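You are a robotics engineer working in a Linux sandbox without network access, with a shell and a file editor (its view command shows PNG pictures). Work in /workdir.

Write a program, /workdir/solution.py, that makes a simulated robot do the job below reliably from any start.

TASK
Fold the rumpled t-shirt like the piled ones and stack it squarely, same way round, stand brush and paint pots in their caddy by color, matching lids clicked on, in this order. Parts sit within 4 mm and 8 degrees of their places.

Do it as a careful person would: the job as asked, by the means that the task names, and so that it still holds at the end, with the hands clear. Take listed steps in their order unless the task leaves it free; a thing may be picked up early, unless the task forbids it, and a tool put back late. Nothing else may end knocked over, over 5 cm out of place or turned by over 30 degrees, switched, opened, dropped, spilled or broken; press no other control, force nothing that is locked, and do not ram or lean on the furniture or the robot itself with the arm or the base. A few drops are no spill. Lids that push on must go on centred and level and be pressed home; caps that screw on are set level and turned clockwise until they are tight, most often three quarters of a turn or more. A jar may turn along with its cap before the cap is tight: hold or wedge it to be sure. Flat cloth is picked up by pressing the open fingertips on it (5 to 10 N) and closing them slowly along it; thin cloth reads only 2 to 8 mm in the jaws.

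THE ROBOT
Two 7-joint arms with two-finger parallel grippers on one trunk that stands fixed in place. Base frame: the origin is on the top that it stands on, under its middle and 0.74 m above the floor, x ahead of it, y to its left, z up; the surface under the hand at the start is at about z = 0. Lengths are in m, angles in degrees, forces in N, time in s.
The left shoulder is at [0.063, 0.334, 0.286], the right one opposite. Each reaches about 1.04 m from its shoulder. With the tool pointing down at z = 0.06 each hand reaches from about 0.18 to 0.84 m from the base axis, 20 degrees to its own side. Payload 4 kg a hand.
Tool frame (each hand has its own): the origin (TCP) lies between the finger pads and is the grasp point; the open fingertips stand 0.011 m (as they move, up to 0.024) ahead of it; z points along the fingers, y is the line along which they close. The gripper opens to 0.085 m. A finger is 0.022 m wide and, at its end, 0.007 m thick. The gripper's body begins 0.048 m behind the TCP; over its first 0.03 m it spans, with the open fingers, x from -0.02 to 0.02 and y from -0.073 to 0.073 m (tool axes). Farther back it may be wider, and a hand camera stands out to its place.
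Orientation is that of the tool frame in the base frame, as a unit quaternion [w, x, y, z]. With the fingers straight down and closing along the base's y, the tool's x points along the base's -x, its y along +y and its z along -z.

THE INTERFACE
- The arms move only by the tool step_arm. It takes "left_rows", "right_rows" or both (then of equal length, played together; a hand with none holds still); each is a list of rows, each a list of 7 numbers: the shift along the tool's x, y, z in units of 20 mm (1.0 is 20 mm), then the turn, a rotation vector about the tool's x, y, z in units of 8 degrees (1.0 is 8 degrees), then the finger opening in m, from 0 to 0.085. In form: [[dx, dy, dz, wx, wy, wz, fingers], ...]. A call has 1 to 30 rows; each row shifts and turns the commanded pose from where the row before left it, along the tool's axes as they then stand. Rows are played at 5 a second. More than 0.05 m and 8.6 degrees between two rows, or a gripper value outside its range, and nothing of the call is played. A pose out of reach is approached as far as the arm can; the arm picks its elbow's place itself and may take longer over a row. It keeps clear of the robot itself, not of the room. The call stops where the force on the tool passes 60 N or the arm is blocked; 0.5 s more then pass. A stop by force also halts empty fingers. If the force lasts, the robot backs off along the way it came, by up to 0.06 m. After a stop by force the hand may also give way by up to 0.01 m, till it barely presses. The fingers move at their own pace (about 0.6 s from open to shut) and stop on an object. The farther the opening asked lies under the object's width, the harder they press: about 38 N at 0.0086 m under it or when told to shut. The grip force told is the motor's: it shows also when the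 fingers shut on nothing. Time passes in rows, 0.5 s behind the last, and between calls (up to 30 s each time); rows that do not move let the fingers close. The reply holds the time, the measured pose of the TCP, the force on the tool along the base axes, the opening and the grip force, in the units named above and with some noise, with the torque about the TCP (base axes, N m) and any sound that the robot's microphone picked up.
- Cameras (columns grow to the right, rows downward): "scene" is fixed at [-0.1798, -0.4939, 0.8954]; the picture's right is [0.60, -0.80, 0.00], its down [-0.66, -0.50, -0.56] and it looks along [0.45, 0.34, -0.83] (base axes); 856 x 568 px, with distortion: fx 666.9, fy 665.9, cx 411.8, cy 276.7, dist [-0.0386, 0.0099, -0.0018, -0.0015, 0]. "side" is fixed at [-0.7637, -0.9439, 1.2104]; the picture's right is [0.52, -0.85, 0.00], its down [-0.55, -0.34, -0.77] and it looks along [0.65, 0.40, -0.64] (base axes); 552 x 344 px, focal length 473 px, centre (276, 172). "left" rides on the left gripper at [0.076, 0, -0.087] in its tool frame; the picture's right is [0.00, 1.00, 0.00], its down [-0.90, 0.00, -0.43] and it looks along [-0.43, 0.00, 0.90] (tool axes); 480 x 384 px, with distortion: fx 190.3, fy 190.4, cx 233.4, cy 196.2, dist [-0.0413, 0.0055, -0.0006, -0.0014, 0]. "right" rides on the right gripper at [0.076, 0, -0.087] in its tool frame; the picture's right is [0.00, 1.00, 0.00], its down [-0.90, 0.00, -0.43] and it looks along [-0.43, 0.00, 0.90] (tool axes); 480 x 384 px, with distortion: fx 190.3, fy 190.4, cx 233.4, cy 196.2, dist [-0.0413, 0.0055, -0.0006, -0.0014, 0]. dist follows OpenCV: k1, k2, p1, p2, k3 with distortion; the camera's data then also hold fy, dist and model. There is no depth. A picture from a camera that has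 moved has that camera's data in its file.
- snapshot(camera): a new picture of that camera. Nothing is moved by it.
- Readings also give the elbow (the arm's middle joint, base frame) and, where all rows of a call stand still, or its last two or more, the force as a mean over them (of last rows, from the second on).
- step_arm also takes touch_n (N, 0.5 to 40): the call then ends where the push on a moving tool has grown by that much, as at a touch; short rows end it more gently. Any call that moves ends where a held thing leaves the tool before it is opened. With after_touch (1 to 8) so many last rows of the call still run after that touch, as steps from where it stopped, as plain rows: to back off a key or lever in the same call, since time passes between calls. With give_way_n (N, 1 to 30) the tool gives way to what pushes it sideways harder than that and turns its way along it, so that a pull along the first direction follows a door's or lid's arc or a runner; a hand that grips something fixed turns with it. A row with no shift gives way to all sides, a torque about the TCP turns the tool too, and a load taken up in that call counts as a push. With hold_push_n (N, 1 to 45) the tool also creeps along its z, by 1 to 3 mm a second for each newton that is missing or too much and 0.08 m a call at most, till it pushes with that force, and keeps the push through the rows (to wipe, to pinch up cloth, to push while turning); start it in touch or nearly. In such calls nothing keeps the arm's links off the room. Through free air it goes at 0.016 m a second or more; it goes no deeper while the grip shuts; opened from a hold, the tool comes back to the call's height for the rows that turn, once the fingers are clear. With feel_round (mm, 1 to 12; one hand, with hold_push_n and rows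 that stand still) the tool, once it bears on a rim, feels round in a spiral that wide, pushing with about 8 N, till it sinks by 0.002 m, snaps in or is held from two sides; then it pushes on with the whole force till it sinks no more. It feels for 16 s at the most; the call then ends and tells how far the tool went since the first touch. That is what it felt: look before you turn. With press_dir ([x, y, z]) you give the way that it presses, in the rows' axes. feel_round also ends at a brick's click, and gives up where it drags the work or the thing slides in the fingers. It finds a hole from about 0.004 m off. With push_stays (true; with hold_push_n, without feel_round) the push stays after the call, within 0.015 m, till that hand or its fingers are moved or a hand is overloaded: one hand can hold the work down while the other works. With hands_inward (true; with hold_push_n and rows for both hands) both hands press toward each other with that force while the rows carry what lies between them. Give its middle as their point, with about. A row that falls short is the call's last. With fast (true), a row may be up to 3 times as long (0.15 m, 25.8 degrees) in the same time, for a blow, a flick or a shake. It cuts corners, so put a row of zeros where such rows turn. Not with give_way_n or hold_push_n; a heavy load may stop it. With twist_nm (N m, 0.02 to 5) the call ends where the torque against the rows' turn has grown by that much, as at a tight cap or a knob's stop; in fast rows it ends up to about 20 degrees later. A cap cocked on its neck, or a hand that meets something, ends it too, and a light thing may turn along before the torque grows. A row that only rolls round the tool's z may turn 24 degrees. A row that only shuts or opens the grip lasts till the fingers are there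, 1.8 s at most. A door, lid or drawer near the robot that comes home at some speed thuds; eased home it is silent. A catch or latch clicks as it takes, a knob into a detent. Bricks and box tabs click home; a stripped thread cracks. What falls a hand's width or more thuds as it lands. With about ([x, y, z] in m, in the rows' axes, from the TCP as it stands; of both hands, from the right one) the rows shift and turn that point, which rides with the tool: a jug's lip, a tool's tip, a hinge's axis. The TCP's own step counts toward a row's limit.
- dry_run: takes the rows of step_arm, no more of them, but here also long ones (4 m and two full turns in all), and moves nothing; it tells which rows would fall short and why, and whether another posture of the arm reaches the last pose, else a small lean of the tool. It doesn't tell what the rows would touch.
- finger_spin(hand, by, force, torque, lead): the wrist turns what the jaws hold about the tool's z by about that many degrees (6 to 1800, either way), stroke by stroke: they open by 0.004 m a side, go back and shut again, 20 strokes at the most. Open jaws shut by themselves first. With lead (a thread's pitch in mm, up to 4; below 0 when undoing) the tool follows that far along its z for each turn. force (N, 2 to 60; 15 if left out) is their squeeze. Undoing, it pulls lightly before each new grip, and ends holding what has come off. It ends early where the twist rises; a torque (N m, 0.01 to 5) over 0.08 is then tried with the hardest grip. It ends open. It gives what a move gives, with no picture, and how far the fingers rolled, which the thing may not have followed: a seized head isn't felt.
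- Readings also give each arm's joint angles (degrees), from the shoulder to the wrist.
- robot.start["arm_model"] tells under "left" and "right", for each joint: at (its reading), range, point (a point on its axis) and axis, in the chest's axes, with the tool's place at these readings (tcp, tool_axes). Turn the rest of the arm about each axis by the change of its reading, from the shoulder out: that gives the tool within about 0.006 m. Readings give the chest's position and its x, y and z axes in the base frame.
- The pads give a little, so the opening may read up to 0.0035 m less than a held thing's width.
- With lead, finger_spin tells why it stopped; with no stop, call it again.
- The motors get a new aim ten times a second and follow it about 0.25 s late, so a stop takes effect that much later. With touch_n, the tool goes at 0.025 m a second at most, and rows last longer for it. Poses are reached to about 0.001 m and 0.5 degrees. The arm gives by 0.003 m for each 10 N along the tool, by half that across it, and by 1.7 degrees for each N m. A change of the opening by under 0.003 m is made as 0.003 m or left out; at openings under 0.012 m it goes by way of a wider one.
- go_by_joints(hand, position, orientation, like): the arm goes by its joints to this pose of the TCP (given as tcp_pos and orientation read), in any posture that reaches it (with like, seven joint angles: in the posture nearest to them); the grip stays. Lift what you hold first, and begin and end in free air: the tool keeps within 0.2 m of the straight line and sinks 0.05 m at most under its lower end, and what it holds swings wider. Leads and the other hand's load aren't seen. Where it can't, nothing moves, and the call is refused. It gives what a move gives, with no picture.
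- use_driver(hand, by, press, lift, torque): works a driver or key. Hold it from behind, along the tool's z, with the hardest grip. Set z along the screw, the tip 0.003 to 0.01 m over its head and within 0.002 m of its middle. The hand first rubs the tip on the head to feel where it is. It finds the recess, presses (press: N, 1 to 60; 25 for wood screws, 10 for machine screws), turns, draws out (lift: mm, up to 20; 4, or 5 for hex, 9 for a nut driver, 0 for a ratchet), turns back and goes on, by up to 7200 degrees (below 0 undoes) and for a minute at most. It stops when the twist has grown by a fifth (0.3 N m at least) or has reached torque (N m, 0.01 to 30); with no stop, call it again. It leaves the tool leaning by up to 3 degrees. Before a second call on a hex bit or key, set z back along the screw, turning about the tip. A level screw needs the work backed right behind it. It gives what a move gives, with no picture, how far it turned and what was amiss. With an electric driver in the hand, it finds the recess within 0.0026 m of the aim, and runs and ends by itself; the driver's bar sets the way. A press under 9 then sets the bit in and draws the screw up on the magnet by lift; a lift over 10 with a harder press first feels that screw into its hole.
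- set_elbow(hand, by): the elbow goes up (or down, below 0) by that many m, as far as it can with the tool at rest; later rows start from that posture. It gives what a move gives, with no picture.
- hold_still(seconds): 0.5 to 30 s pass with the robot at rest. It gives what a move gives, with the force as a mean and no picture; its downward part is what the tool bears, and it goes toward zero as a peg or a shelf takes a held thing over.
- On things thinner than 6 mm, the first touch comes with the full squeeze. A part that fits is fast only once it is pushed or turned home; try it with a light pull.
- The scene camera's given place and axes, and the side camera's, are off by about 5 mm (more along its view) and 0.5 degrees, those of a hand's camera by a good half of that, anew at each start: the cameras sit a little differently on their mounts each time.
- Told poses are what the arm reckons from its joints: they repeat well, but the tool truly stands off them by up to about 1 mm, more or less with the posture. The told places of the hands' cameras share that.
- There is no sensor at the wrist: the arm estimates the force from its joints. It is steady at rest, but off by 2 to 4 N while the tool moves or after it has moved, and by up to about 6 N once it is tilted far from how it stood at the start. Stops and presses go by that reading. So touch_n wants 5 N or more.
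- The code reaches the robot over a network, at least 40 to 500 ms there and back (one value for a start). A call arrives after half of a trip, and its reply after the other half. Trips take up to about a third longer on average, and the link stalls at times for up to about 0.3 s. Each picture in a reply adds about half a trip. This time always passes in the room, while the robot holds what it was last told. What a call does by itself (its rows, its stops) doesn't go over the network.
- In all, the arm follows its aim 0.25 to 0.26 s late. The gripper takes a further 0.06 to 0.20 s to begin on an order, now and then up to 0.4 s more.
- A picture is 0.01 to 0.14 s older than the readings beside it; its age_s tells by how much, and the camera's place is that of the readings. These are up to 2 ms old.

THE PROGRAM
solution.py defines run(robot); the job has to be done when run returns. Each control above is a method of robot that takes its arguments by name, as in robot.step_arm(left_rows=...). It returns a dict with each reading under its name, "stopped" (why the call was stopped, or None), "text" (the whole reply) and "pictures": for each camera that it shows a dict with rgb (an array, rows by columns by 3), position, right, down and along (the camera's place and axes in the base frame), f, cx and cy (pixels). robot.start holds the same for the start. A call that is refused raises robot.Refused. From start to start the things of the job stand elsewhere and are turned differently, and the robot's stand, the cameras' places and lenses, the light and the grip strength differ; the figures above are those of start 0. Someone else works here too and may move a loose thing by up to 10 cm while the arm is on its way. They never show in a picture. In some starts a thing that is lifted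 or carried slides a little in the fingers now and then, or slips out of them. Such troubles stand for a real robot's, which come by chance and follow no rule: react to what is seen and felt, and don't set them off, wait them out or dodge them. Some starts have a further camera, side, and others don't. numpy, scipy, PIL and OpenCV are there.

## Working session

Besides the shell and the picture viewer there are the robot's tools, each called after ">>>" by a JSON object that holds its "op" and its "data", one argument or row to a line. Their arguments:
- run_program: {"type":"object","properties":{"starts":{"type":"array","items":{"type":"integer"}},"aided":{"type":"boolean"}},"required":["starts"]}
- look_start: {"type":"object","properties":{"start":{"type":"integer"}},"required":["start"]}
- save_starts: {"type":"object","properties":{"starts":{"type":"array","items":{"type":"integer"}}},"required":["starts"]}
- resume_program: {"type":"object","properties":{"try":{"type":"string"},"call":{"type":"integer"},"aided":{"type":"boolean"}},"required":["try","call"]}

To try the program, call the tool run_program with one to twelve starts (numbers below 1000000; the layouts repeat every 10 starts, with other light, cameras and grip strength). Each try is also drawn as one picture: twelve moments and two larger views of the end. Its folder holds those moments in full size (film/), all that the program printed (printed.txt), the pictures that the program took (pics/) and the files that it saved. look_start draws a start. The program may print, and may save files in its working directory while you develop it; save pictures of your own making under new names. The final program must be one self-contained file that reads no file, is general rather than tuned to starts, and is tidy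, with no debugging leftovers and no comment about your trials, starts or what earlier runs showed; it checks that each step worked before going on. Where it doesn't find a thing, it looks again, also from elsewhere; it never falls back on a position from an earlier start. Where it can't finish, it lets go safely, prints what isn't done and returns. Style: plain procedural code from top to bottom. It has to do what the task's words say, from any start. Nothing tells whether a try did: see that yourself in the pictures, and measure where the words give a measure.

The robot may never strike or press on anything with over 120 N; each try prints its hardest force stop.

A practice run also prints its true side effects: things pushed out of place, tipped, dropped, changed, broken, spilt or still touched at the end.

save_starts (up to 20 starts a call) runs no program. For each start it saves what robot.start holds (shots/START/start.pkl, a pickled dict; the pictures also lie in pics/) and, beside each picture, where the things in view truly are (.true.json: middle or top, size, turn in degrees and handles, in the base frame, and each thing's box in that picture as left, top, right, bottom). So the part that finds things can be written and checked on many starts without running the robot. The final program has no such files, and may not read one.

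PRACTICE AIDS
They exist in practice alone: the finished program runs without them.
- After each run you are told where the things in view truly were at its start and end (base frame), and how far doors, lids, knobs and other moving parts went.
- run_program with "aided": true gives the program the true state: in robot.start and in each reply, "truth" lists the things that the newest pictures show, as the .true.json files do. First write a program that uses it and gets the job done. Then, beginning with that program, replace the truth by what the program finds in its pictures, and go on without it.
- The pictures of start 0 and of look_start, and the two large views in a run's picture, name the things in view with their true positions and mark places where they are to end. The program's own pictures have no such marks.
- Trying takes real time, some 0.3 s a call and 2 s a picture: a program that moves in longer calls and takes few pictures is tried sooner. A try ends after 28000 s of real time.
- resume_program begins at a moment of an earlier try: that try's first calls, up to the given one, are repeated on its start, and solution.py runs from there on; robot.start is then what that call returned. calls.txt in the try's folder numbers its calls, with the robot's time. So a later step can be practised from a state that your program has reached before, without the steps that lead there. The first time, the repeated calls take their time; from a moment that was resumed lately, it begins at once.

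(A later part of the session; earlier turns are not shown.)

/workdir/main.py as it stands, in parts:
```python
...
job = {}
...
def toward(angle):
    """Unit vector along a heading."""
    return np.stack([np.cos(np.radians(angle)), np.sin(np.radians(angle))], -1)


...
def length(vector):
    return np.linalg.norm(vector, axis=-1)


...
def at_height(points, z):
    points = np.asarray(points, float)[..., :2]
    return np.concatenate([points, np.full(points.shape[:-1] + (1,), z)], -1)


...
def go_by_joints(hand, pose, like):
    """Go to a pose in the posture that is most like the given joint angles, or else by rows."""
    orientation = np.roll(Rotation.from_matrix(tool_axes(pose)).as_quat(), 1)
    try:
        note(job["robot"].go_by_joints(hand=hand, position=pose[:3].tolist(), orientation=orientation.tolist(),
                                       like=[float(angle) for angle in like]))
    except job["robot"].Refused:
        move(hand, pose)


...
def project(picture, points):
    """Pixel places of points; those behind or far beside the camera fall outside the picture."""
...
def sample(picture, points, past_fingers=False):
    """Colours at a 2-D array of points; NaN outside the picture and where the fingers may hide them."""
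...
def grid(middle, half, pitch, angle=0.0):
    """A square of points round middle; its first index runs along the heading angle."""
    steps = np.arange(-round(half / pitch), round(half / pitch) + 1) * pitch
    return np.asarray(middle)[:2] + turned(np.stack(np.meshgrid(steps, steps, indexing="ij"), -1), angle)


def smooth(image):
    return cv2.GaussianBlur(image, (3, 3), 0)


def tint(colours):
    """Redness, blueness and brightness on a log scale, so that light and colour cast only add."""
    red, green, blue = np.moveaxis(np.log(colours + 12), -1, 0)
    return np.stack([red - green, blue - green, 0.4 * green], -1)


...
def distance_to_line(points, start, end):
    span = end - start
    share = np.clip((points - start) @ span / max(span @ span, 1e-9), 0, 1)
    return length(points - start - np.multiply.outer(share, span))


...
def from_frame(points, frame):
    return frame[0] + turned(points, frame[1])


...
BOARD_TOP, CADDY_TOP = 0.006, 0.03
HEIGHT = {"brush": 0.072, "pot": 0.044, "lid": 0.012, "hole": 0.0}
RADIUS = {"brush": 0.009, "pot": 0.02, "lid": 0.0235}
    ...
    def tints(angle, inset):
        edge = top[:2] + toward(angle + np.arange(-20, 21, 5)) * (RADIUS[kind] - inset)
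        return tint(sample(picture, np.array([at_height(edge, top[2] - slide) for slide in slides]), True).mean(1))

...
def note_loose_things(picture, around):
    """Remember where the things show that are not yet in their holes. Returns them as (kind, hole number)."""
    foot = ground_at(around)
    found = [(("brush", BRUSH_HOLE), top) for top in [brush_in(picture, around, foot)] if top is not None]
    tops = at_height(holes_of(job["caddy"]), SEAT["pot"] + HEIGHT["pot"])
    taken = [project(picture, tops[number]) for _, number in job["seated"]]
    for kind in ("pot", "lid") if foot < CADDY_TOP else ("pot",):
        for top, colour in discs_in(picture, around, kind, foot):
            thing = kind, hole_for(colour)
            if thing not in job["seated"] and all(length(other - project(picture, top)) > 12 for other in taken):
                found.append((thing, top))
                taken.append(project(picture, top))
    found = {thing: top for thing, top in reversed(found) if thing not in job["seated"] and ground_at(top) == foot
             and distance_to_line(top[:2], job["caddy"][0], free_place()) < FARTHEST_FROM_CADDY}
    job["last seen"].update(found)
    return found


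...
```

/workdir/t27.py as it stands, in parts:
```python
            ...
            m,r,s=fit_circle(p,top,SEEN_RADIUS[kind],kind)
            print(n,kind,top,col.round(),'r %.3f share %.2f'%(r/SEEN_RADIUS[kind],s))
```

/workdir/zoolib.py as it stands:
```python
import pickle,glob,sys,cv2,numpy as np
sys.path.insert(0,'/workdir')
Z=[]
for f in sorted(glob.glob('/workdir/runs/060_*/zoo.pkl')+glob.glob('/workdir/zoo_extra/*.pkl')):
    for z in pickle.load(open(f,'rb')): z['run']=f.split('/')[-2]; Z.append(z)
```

View /workdir/v/a.png

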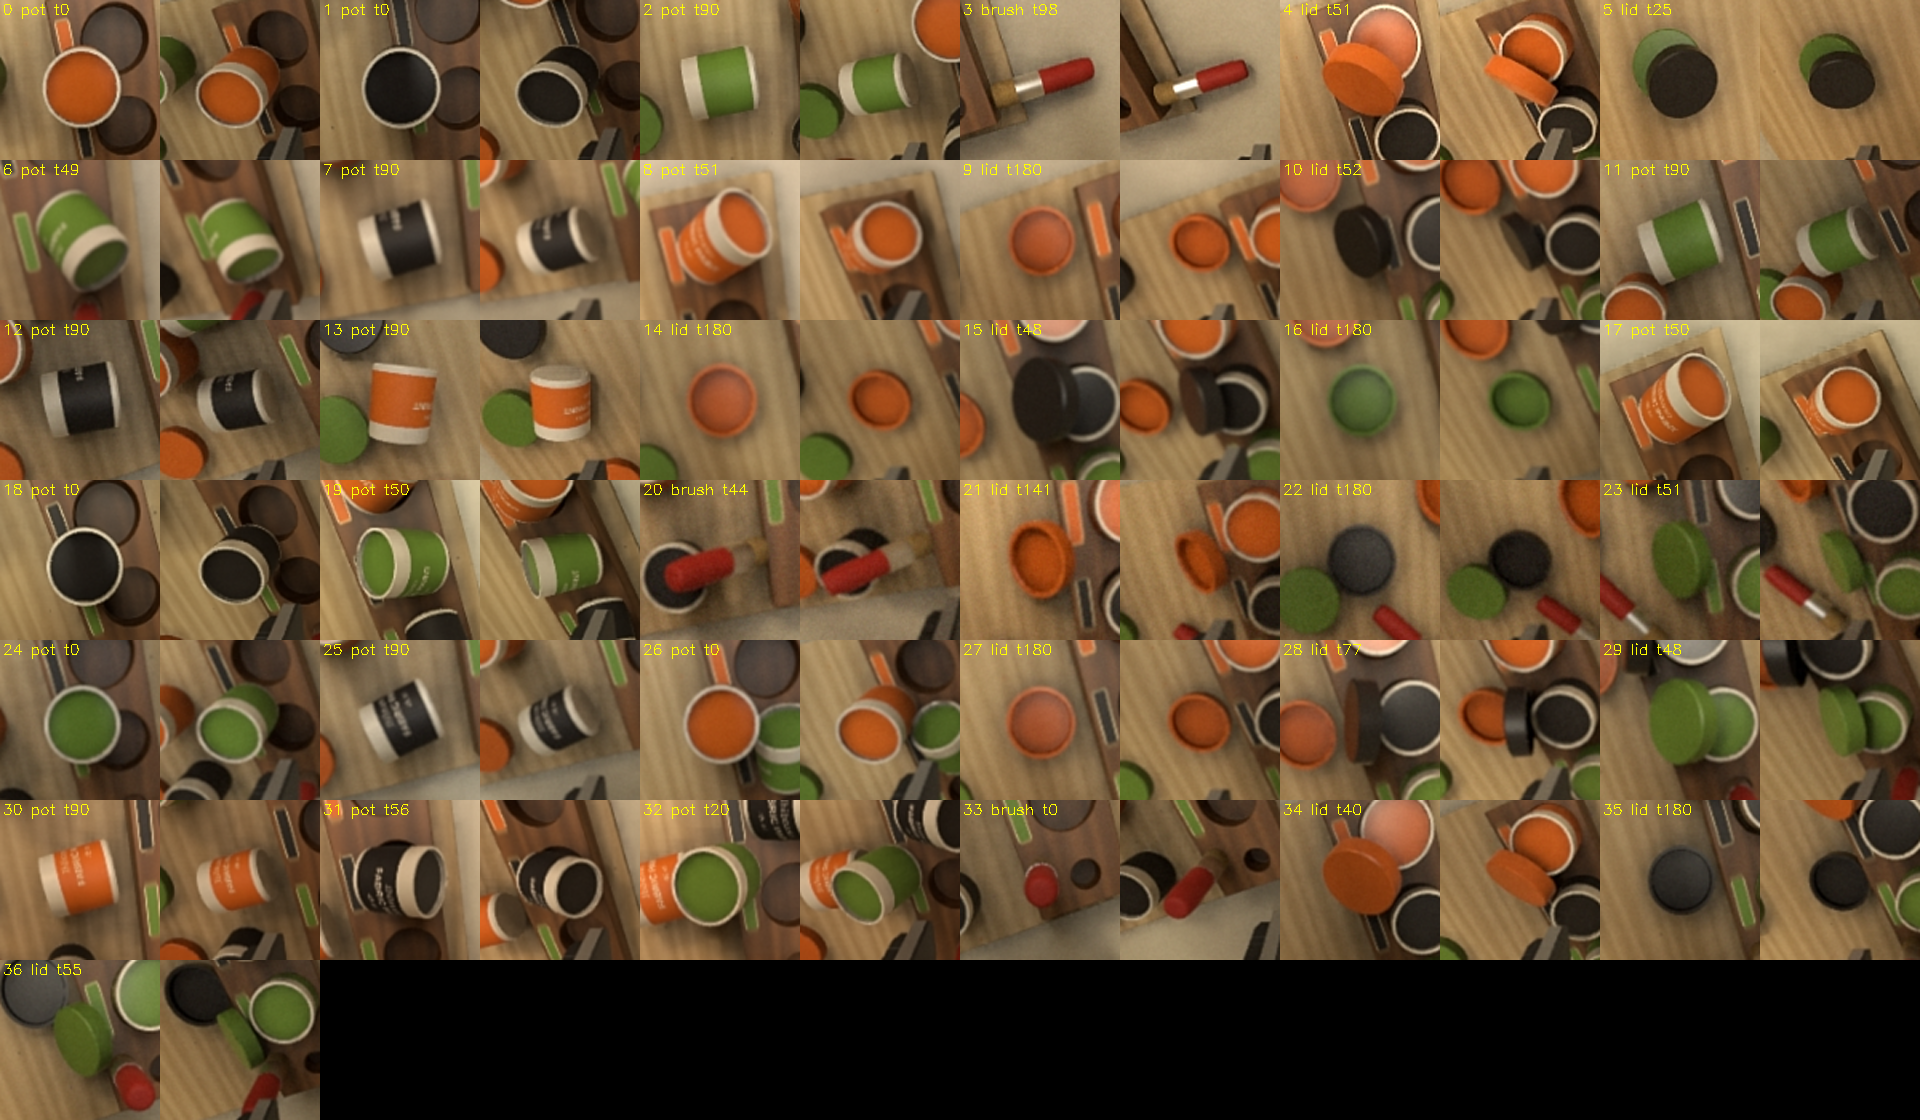

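```bash
cd /workdir; cp -r src src_old8; python3 -c "import scipy; print(scipy.__version__)"; cat > t29.py <<'E'
from zoolib import *
from main import *
np.set_printoptions(precision=2,suppress=True,linewidth=200)
import matplotlib
E
cat > t29.py <<'E'
from zoolib import *
from main import *
np.set_printoptions(precision=2,suppress=True,linewidth=200)
for i in (2,4,6,7,8,10,15,20,23,28,31,3):
    z=Z[i]; p=z['pics'][1]; c=np.array(z['truth']['centre']); L=tint(z['job']['labels'])
    T=tint(smooth(p['rgb'].astype(np.float32))); u=project(p,c).astype(int)
    cad=z['job']['caddy']
    def at(q,h): return np.median(tint(sample(p,at_height(grid(from_frame(q,cad),0.002,0.001),h))).reshape(-1,3),0)
    print(i,z['kind'],z['number'],'label',L[min(z['number'],2)],'thing',np.median(T[u[1]-3:u[1]+4,u[0]-3:u[0]+4].reshape(-1,3),0),'caddy',at([0.008,0.026],0.03),at([-0.048,-0.016],0.03),'board',at([0,-0.05],0.006),'table',at([0,0.07],0))
ims=[]
for i in (4,8,10,15,28,31,7,6):
    z=Z[i]; p=z['pics'][1]; c=project(p,np.array(z['truth']['centre'])).astype(int)
    im=p['rgb'][c[1]-50:c[1]+50,c[0]-50:c[0]+50].astype(np.float32); T=tint(smooth(im))
    ch=[im[...,::-1]]+[np.repeat(np.clip((T[...,k]-o)*g+128,0,255)[...,None],3,2) for k,o,g in((0,0.3,250),(1,-0.35,300),(2,1.8,300))]
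    ims.append(cv2.resize(np.vstack(ch).astype(np.uint8),None,fx=2.3,fy=2.3,interpolation=cv2.INTER_CUBIC))
cv2.imwrite('v/a.png',np.hstack(ims))
E
python3 t29.py
```

```text
1.16.1
2 pot 2 label [-0.15 -0.87  1.89] thing [-0.16 -0.7   1.99] caddy [ 0.37 -0.41  1.8 ] [ 0.59 -0.53  1.91] board [ 0.17 -0.3   1.95] table [ 0.08 -0.19  2.09]
4 lid 0 label [ 0.64 -0.64  1.94] thing [ 0.76 -0.98  1.78] caddy [ 0.35 -0.43  1.66] [ 0.74 -0.92  1.77] board [ 0.24 -0.41  1.93] table [ 0.12 -0.22  2.13]
6 pot 2 label [-0.13 -0.83  1.9 ] thing [ 0.1  -0.19  2.11] caddy [ 0.29 -0.25  1.86] [ 0.29 -0.26  1.87] board [ 0.19 -0.31  1.99] table [ 0.1  -0.16  2.08]
7 pot 1 label [ 0.15 -0.19  1.59] thing [ 0.1  -0.1   1.67] caddy [ 0.35 -0.33  1.83] [nan nan nan] board [ 0.18 -0.3   2.01] table [ 0.1  -0.17  2.08]
8 pot 0 label [ 0.61 -0.58  1.93] thing [ 0.12 -0.2   2.08] caddy [ 0.41 -0.48  1.71] [ 0.38 -0.4   1.73] board [ 0.22 -0.37  1.97] table [ 0.11 -0.2   2.08]
10 lid 1 label [ 0.14 -0.23  1.6 ] thing [ 0.2  -0.29  1.47] caddy [ 0.33 -0.34  1.73] [ 0.26 -0.25  1.8 ] board [ 0.23 -0.37  1.64] table [ 0.11 -0.21  2.08]
15 lid 1 label [ 0.12 -0.2   1.53] thing [ 0.18 -0.21  1.47] caddy [ 0.27 -0.29  1.7 ] [ 0.17 -0.21  1.48] board [ 0.19 -0.35  1.92] table [ 0.08 -0.18  2.08]
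20 brush 3 label [-0.11 -0.9   1.83] thing [ 1.2  -0.33  1.51] caddy [ 0.35 -0.37  1.81] [nan nan nan] board [ 0.19 -0.34  1.98] table [ 0.11 -0.21  2.06]
23 lid 2 label [-0.11 -0.9   1.83] thing [-0.12 -0.96  1.8 ] caddy [ 0.27 -0.29  1.7 ] [ 0.25 -0.22  1.79] board [-0.12 -0.95  1.82] table [ 0.12 -0.21  2.01]
28 lid 1 label [ 0.14 -0.21  1.52] thing [ 0.25 -0.22  1.6 ] caddy [ 0.28 -0.31  1.78] [ 0.24 -0.23  1.59] board [ 0.19 -0.31  1.82] table [ 0.1  -0.2   2.14]
31 pot 1 label [ 0.18 -0.23  1.5 ] thing [ 0.14 -0.22  2.07] caddy [ 0.15 -0.21  1.9 ] [ 0.32 -0.28  1.83] board [ 0.23 -0.34  1.72] table [ 0.13 -0.22  2.08]
3 brush 3 label [-0.11 -0.92  1.88] thing [ 0.34 -0.19  1.97] caddy [ 0.32 -0.32  1.86] [nan nan nan] board [ 0.22 -0.35  1.91] table [ 0.11 -0.21  2.09]
```

View /workdir/v/a.png

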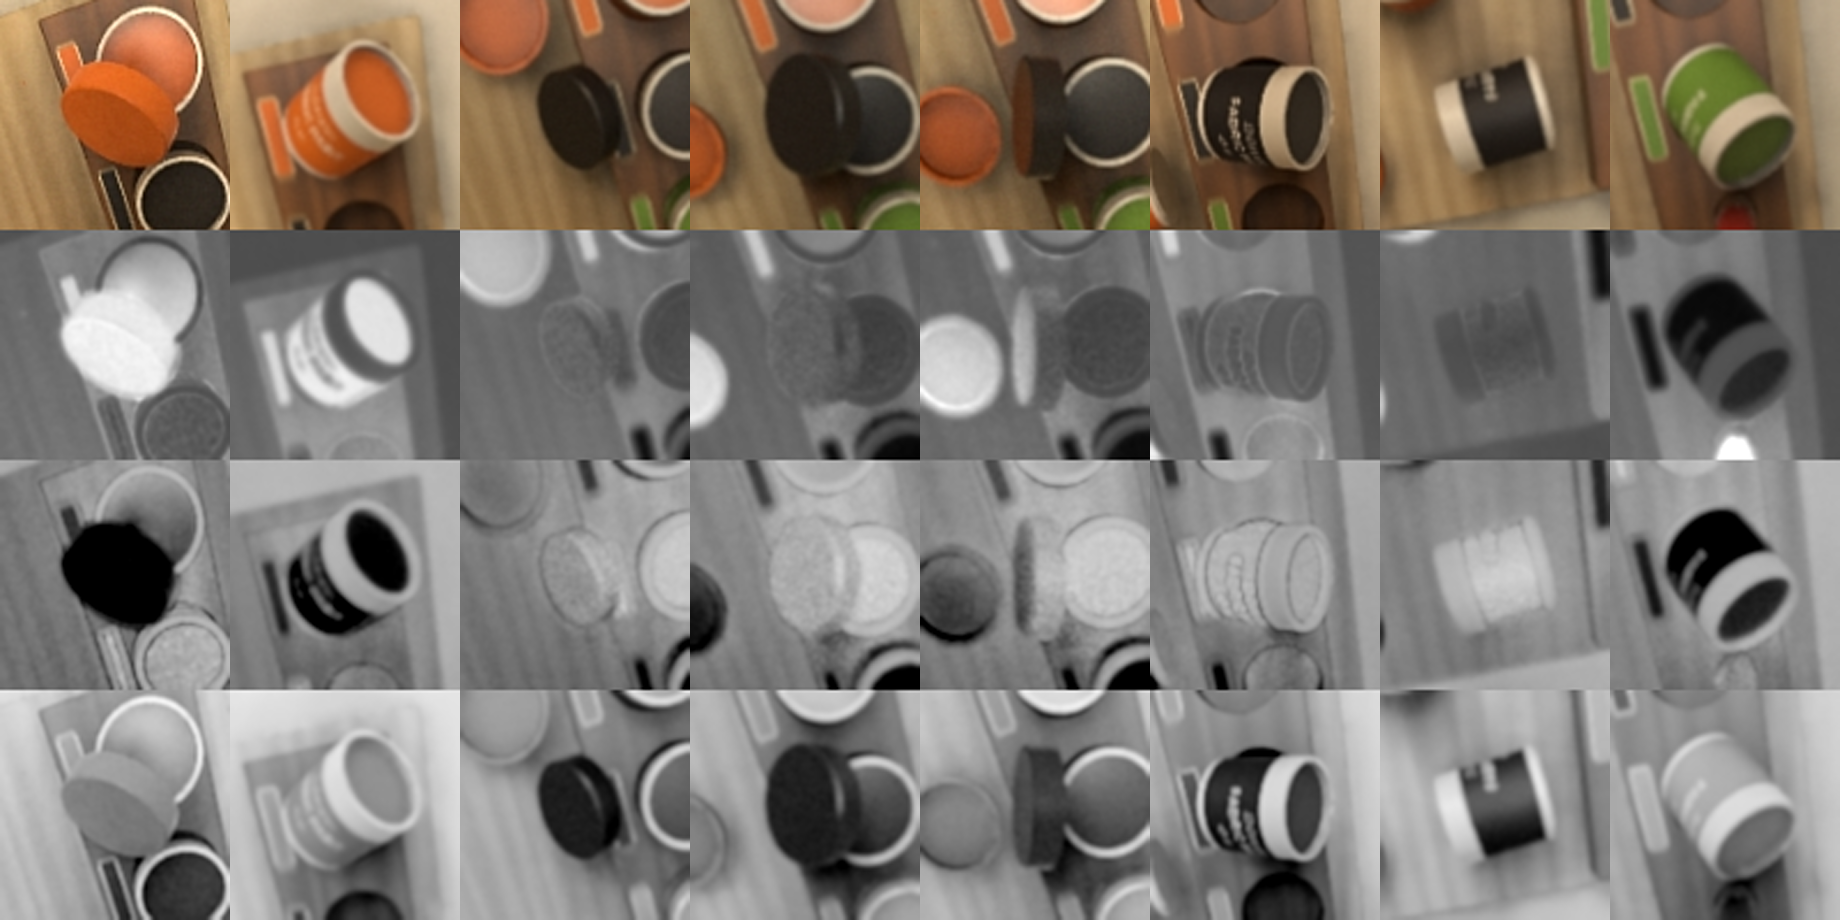

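```bash
cd /workdir; cat > fitdev.py <<'E'
from main import *
# What shows along a thing's axis, from its middle: (from, to, how much it counts that this is painted, and that it is pale).
SECTIONS = {"brush": [(-0.036, -0.02, 0, -0.5), (-0.02, 0, 0, 0.5), (0, 0.036, 1, 0)],
            "pot": [(-0.022, -0.02, 0, 1), (-0.02, 0.011, 1, 0), (0.011, 0.022, 0, 1)],
            "lid": [(-0.006, 0.006, 1, 0)]}

def painted_like(tints, kind, number):
    if kind == "brush":
        return np.clip(5 * np.minimum(tints[..., 0] - 0.6, tints[..., 0] + tints[..., 1] - 0.35), -1, 1)
    label = tint(job["labels"][number])
    return np.clip(2 - 2 * distance_to_line(tints, label, label * [1.6, 1.8, 0.9]) / (0.17 + 0.08 * length(label[:2])), -1, 1)

def surface_of(kind):
    radius, half, step = RADIUS[kind], HEIGHT[kind] / 2, 0.002
    spokes = at_height(toward(np.linspace(0, 360, round(2 * np.pi * radius / 0.004), endpoint=False)), 0)
    patches = []
    for start, end, *looks in SECTIONS[kind]:
        for z in np.arange(start + step / 2, end, step):
            patches += [np.r_[spoke * radius + [0, 0, z], spoke * radius, looks] for spoke in spokes]
    for end in (-1, 1):
        for r in np.arange(radius - step / 2, 0, -step):
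            looks = (1, 0) if kind == "pot" and end > 0 and r < radius - step else SECTIONS[kind][min(-end,0)][2:]
            patches += [np.r_[spoke * r + [0, 0, end * half], 0, 0, end * r, looks] for spoke in spokes]
    return np.split(np.array(patches), [3, 6], 1)

def maps_of(picture, kind, number, known):
    colours = smooth(picture["rgb"].astype(np.float32))
    blue = np.log(colours[..., 2] + 12)
    fingers = int(picture["cy"] + 0.17 * picture["fy"])
    maps = np.stack([painted_like(tint(colours), kind, number), np.clip(4 * (blue - np.percentile(blue[:fingers], 90)) + 1.2, -1, 1)], -1).astype(np.float32)
    mask = np.zeros(blue.shape, np.uint8)
    for k, top in known:
        outline = top + at_height(toward(np.arange(0, 360, 15)) * (RADIUS[k] + 0.001), 0)
        cv2.fillConvexPoly(mask, cv2.convexHull(project(picture, np.r_[outline, outline - [0, 0, min(HEIGHT[k],top[2]-CADDY_TOP if top[2]>0.052 else 1)]]).astype(np.int32)), 1)
    maps[mask > 0] = np.minimum(maps[mask > 0], 0)
    maps[fingers:] = 0
    return maps

def fit_pose(pictures, around, kind, number, known, seed=0):
    points, normals, looks = surface_of(kind)
    maps = [maps_of(picture, kind, number, known) for picture in pictures]
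    def agreement(guesses):
        turns = Rotation.from_rotvec(at_height(guesses[:, 3:], 0)).as_matrix().transpose(0, 2, 1)
        places, facing = points @ turns + guesses[:, None, :3], normals @ turns
        total = shown = 0
        for picture, likeness in zip(pictures, maps):
            sight = picture["position"] - guesses[:, :3]
            weight = np.maximum(facing @ (sight / length(sight)[:, None])[..., None], 0)[..., 0]
            pixels = project(picture, places).astype(np.float32)
            total += (weight * (cv2.remap(likeness, pixels, None, cv2.INTER_LINEAR) * looks).sum(2)).sum(1)
            shown += weight.sum(1)
        return total, total / shown
    chance = np.random.default_rng(seed)
    spread = np.array([0.01, 0.01, 0.015, 1.2, 1.2])
    guesses = chance.normal([*around[:2], 0.035, 0, 0], spread, (2000, 5))
    for shrink in 0.4 * 0.8 ** np.arange(14):
        best = guesses[np.argsort(-agreement(guesses)[0])[:40]]
        guesses = np.r_[best, chance.normal(np.repeat(best, 8, 0), spread * shrink)]
    axis = Rotation.from_rotvec([*best[0, 3:], 0]).apply([0, 0, 1])
    return best[0, :3], axis * (np.sign(axis[2]) if kind == "lid" else 1), agreement(best[:1])[1][0], (points,normals,looks)
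E
cat > t30.py <<'E'
from zoolib import *
from fitdev import *
import time
np.set_printoptions(precision=1,suppress=True,linewidth=200)
ims=[]
sel=[int(a) for a in sys.argv[1:]] or range(len(Z))
for i in sel:
    z=Z[i]; job.update(z['job']); c=np.array(z['truth']['centre']); kind,number=z['kind'],z['number']
    known=[(k[0],t) for k,t in job['last seen'].items() if k!=(kind,number) and k[1]==number]
    t0=time.time(); m,ax,sh,_=fit_pose(z['pics'][1:],c[:2]+np.random.default_rng(i).normal(0,0.005,2),kind,number,known)
    tt=z['truth']['tilt']; tt=min(tt,180-tt) if kind=='lid' else tt
    print(i,kind,number,'err mm',(m-c)*1000,'tilt %d / %d'%(np.degrees(np.arccos(ax[2])),tt),'share %.2f'%sh,'%.1fs'%(time.time()-t0))
    row=[]
    for p in z['pics'][1:3]:
        u=project(p,c).astype(int); im=cv2.resize(np.pad(p['rgb'],((70,70),(70,70),(0,0)))[u[1]+20:u[1]+120,u[0]+20:u[0]+120][...,::-1],(160,160),interpolation=cv2.INTER_CUBIC)
        a=np.cross(ax,[0.3,0.2,1]); a/=length(a); b=np.cross(ax,a)
        for e,col in((-1,(255,0,0)),(1,(0,255,255))):
            q=(project(p,m+e*ax*HEIGHT[kind]/2+RADIUS[kind]*toward(np.arange(0,360,10))@np.array([a,b]))-u+50.5)*1.6
            cv2.polylines(im,[(q*8).astype(np.int32)],True,col,1,cv2.LINE_AA,3)
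        row.append(im)
    im=np.hstack(row); cv2.putText(im,f"{i} {sh:.2f}",(2,14),0,0.5,(0,255,255),1); ims.append(im)
while len(ims)%6: ims.append(ims[0]*0)
cv2.imwrite('v/a.png',np.vstack([np.hstack(ims[i:i+6]) for i in range(0,len(ims),6)]))
E
python3 t30.py
```

```text
0 pot 0 err mm [ 1.  -1.6  0.2] tilt 1 / 0 share 0.36 2.1s
1 pot 1 err mm [ 0.6 -1.2  0.2] tilt 1 / 0 share 0.42 2.0s
2 pot 2 err mm [ 0.4 -2.  -1.4] tilt 95 / 90 share 0.40 1.8s
3 brush 3 err mm [-1.  -1.6 -1.7] tilt 107 / 98 share 0.46 0.7s
4 lid 0 err mm [ 0.6 -0.7 -2.8] tilt 50 / 51 share 0.60 1.5s
5 lid 1 err mm [ 2.  -1.6 -4.2] tilt 30 / 25 share 0.92 1.5s
6 pot 2 err mm [1.  0.2 1. ] tilt 50 / 49 share 0.23 1.8s
7 pot 1 err mm [ 0.1  0.2 -0.4] tilt 95 / 90 share 0.36 1.6s
8 pot 0 err mm [-1.7 -1.5  0.4] tilt 57 / 51 share 0.44 1.5s
9 lid 0 err mm [ 0.5 -1.6 -1.8] tilt 29 / 0 share 0.56 1.5s
10 lid 1 err mm [  7.5  -1.2 -11.9] tilt 36 / 52 share 0.73 1.3s
11 pot 2 err mm [ 0.5 -1.1 -0.7] tilt 93 / 90 share 0.33 1.7s
12 pot 1 err mm [-0.8  0.  -0.1] tilt 93 / 90 share 0.38 1.8s
13 pot 0 err mm [ 0.5 -2.4 -1.6] tilt 91 / 90 share 0.57 1.7s
14 lid 0 err mm [ 0.4 -0.6 -0.1] tilt 8 / 0 share 0.78 1.4s
15 lid 1 err mm [  3.5  -2.  -12.3] tilt 53 / 48 share 0.48 1.3s
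16 lid 2 err mm [ -1.9  -6.1 -13.1] tilt 69 / 0 share 0.42 1.4s
17 pot 0 err mm [ 1.  -0.3  0.2] tilt 50 / 50 share 0.47 1.5s
18 pot 1 err mm [ 1.4  0.7 -0.5] tilt 1 / 0 share 0.51 1.6s
19 pot 2 err mm [ 0.5 -1.2  0.2] tilt 48 / 50 share 0.20 1.4s
20 brush 3 err mm [ 0.4 -1.2 -3.9] tilt 40 / 44 share 0.43 0.7s
21 lid 0 err mm [-0.6 -0.  -0. ] tilt 41 / 39 share 0.70 1.3s
22 lid 1 err mm [ 1.5 -1.9 -5.8] tilt 30 / 0 share 0.49 1.2s
23 lid 2 err mm [ 1.3 -0.3 -3.4] tilt 54 / 51 share 0.81 1.4s
24 pot 2 err mm [ 0.4 -1.3 -1.2] tilt 2 / 0 share 0.38 1.5s
25 pot 1 err mm [-0.5  0.  -0.7] tilt 96 / 90 share 0.34 1.6s
26 pot 0 err mm [-0.5 -1.  -1. ] tilt 1 / 0 share 0.44 1.5s
27 lid 0 err mm [ 0.4 -3.1 -1. ] tilt 15 / 0 share 0.59 1.5s
28 lid 1 err mm [ 5.   0.5 -8.7] tilt 88 / 77 share 0.36 1.3s
29 lid 2 err mm [ 1.4 -2.  -3.4] tilt 48 / 48 share 0.51 1.5s
30 pot 0 err mm [-1.3 -0.3 -0.2] tilt 94 / 90 share 0.42 1.5s
31 pot 1 err mm [-0.2  0.6 -0. ] tilt 55 / 56 share 0.36 1.8s
32 pot 2 err mm [-0.9 -0.9 -0.3] tilt 18 / 20 share 0.38 1.7s
33 brush 3 err mm [ 0.5 -2.5 -5.3] tilt 6 / 0 share 0.38 0.7s
34 lid 0 err mm [-0.4  0.8 -2.2] tilt 39 / 40 share 0.77 1.5s
35 lid 1 err mm [ 0.3 -1.4 -4.1] tilt 30 / 0 share 0.48 1.4s
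36 lid 2 err mm [ 1.1  0.4 -5.2] tilt 59 / 55 share 0.78 1.5s
```

View /workdir/v/a.png

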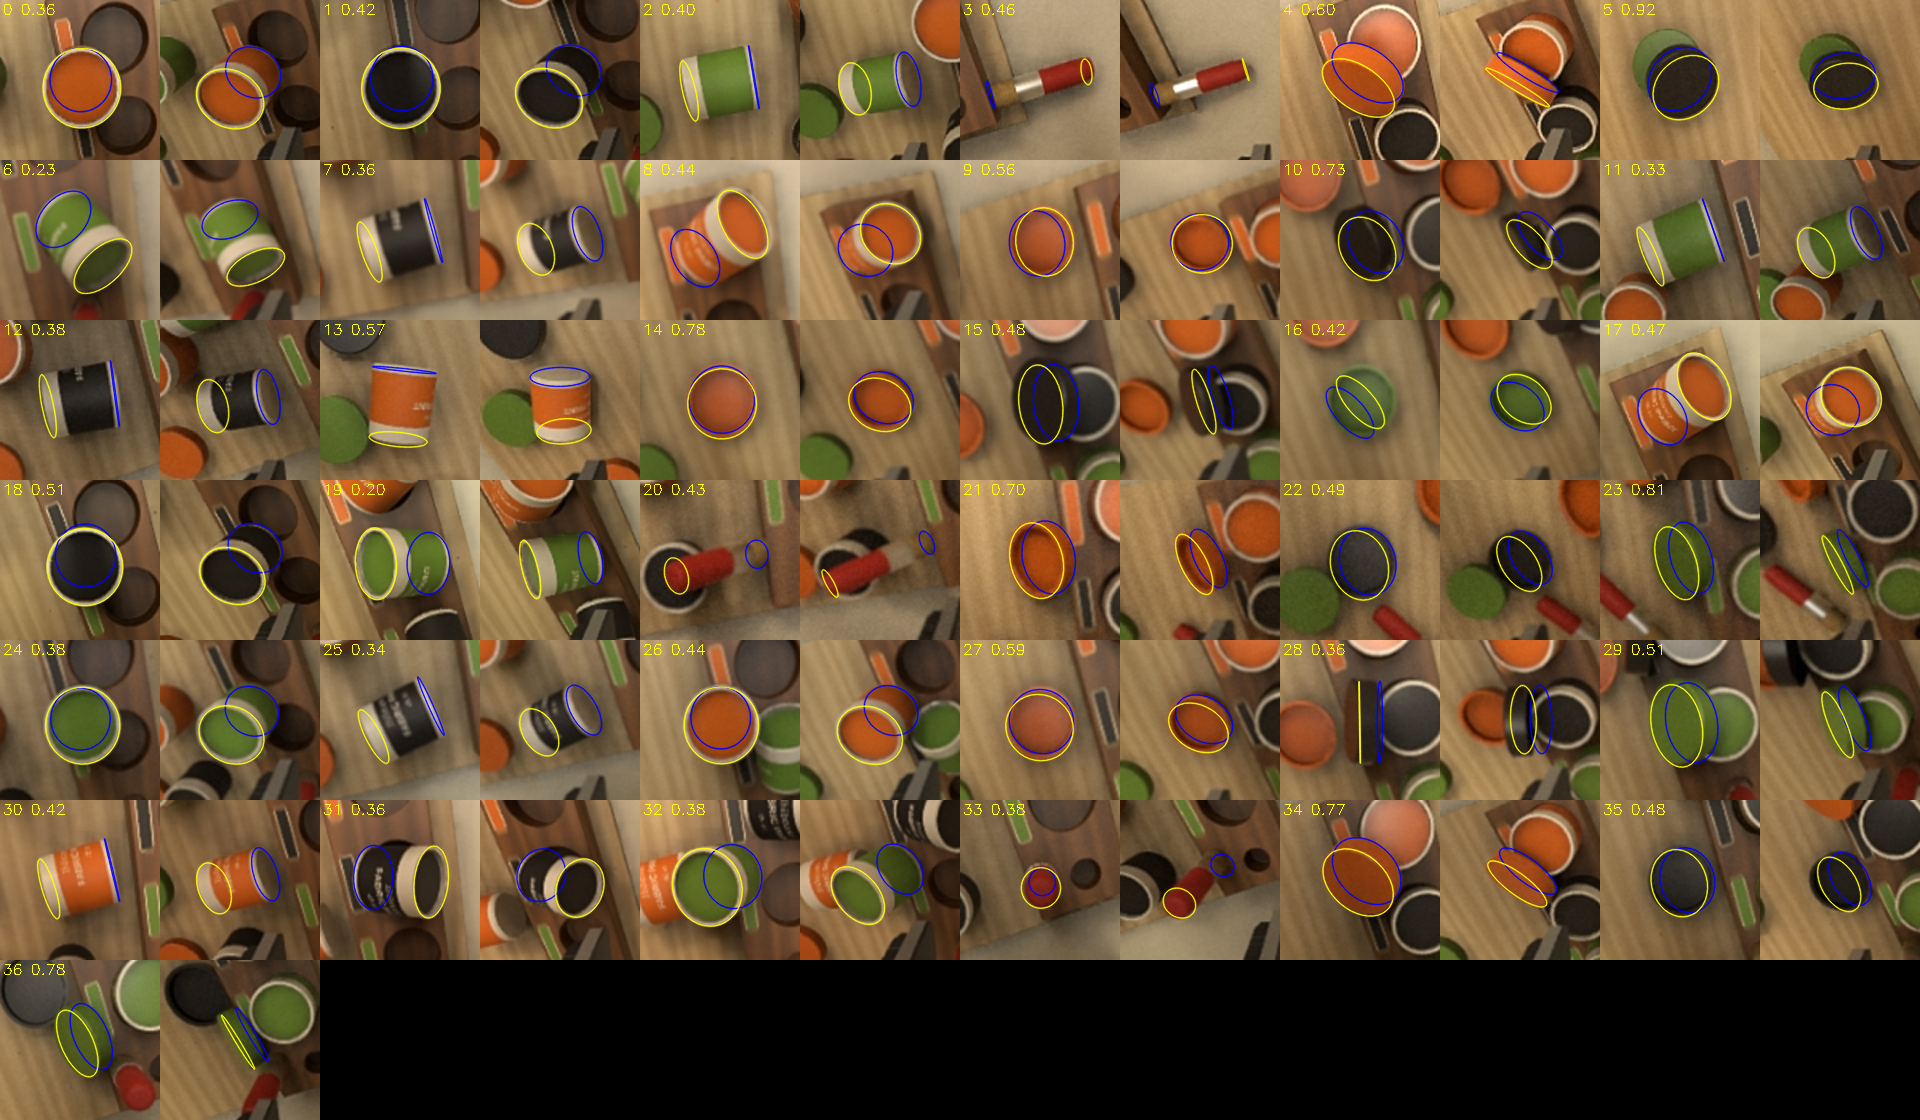

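```bash
cd /workdir; python3 - <<'E'
s=open('fitdev.py').read()
s=s.replace('''weight = np.maximum(facing @ (sight / length(sight)[:, None])[..., None], 0)[..., 0]''','''weight = np.maximum(facing @ (sight / length(sight)[:, None] ** 3)[..., None], 0)[..., 0]''')
s=s.replace('''    return np.clip(2 - 2 * distance_to_line(tints, label, label * [1.6, 1.8, 0.9]) / (0.17 + 0.08 * length(label[:2])), -1, 1)''',
'''    import os
    A=eval(os.environ.get('A','[0.9,0.75,1.02]')); G=float(os.environ.get('G',3)); LO=float(os.environ.get('LO',-1))
    return np.clip(G - G * distance_to_line(tints, label * A, label * [1.5, 1.6, 0.92]) / (0.15 + 0.08 * length(label[:2])), LO, 1)''')
open('fitdev.py','w').write(s)
E
L="4 5 9 10 14 15 16 21 22 23 27 28 29 34 35 36"; (python3 t30.py $L > /tmp/a.txt &  LO=-0.5 G=2 python3 t30.py $L > /tmp/b.txt; wait); paste <(cut -c1-62 /tmp/a.txt) <(cut -c9-62 /tmp/b.txt) | column -t -s$'\t'
```

```text
bash: column: command not found
```

```bash
cd /workdir; paste <(awk '{printf "%-64s\n",$0}' /tmp/a.txt) <(cut -c9-62 /tmp/b.txt)
```

```text
4 lid 0 err mm [-0.2  0.2  0.4] tilt 49 / 51 share 0.61 2.0s    	err mm [-0.1  0.2  0.4] tilt 50 / 51 share 0.51 2.1s
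5 lid 1 err mm [ 1.4 -1.3 -2.8] tilt 30 / 25 share 0.91 1.8s    	err mm [ 1.5 -1.2 -2.5] tilt 31 / 25 share 0.91 1.7s
9 lid 0 err mm [-0.2 -0.7  3.8] tilt 8 / 0 share 0.73 1.8s      	err mm [-0.3 -0.6  4.1] tilt 10 / 0 share 0.62 1.7s
10 lid 1 err mm [ 3.9  0.1 -4.5] tilt 49 / 52 share 0.82 1.8s   	 err mm [ 4.   0.1 -4.7] tilt 45 / 52 share 0.75 1.8s
14 lid 0 err mm [-0.1  0.3  4. ] tilt 8 / 0 share 0.94 1.8s     	 err mm [0.1 0.4 4.1] tilt 8 / 0 share 0.90 1.9s
15 lid 1 err mm [ 2.  -0.5 -5.7] tilt 56 / 48 share 0.49 1.8s   	 err mm [ 1.5  0.5 -2.2] tilt 49 / 48 share 0.45 1.8s
16 lid 2 err mm [ 0.2 -0.3  1.3] tilt 14 / 0 share 0.83 1.9s    	 err mm [ 0.3 -0.2  0.9] tilt 13 / 0 share 0.79 1.8s
21 lid 0 err mm [-1.8  0.5  3.2] tilt 42 / 39 share 0.58 1.9s   	 err mm [-1.   0.2  2.3] tilt 40 / 39 share 0.45 2.0s
22 lid 1 err mm [ 0.9 -1.6 -4.6] tilt 33 / 0 share 0.63 1.8s    	 err mm [ 0.7 -1.8 -1.8] tilt 14 / 0 share 0.53 1.7s
23 lid 2 err mm [ 0.3  0.  -0.8] tilt 52 / 51 share 0.92 1.7s   	 err mm [ 0.6  0.1 -0.4] tilt 50 / 51 share 0.89 1.6s
27 lid 0 err mm [ 0.1 -2.   2.6] tilt 13 / 0 share 0.87 1.7s    	 err mm [ 0.  -1.8  2.8] tilt 11 / 0 share 0.79 1.7s
28 lid 1 err mm [ 4.4  0.9 -5.7] tilt 89 / 77 share 0.37 1.9s   	 err mm [ 4.2  1.5 -4.6] tilt 89 / 77 share 0.37 1.9s
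29 lid 2 err mm [-0.4 -0.5 -0.5] tilt 49 / 48 share 0.57 1.8s   	 err mm [-0.2 -0.5  0.2] tilt 50 / 48 share 0.54 2.0s
34 lid 0 err mm [-0.9  1.2  0.4] tilt 40 / 40 share 0.78 1.8s   	 err mm [-1.1  1.7  0.6] tilt 38 / 40 share 0.61 1.9s
35 lid 1 err mm [ 0.3 -1.1 -2.2] tilt 30 / 0 share 0.67 2.0s    	 err mm [ 0.4 -0.7 -0.8] tilt 30 / 0 share 0.63 1.9s
36 lid 2 err mm [ 0.1  1.1 -0.4] tilt 54 / 55 share 0.88 1.9s   	 err mm [ 0.1  1.1 -0.5] tilt 54 / 55 share 0.87 1.8s
```

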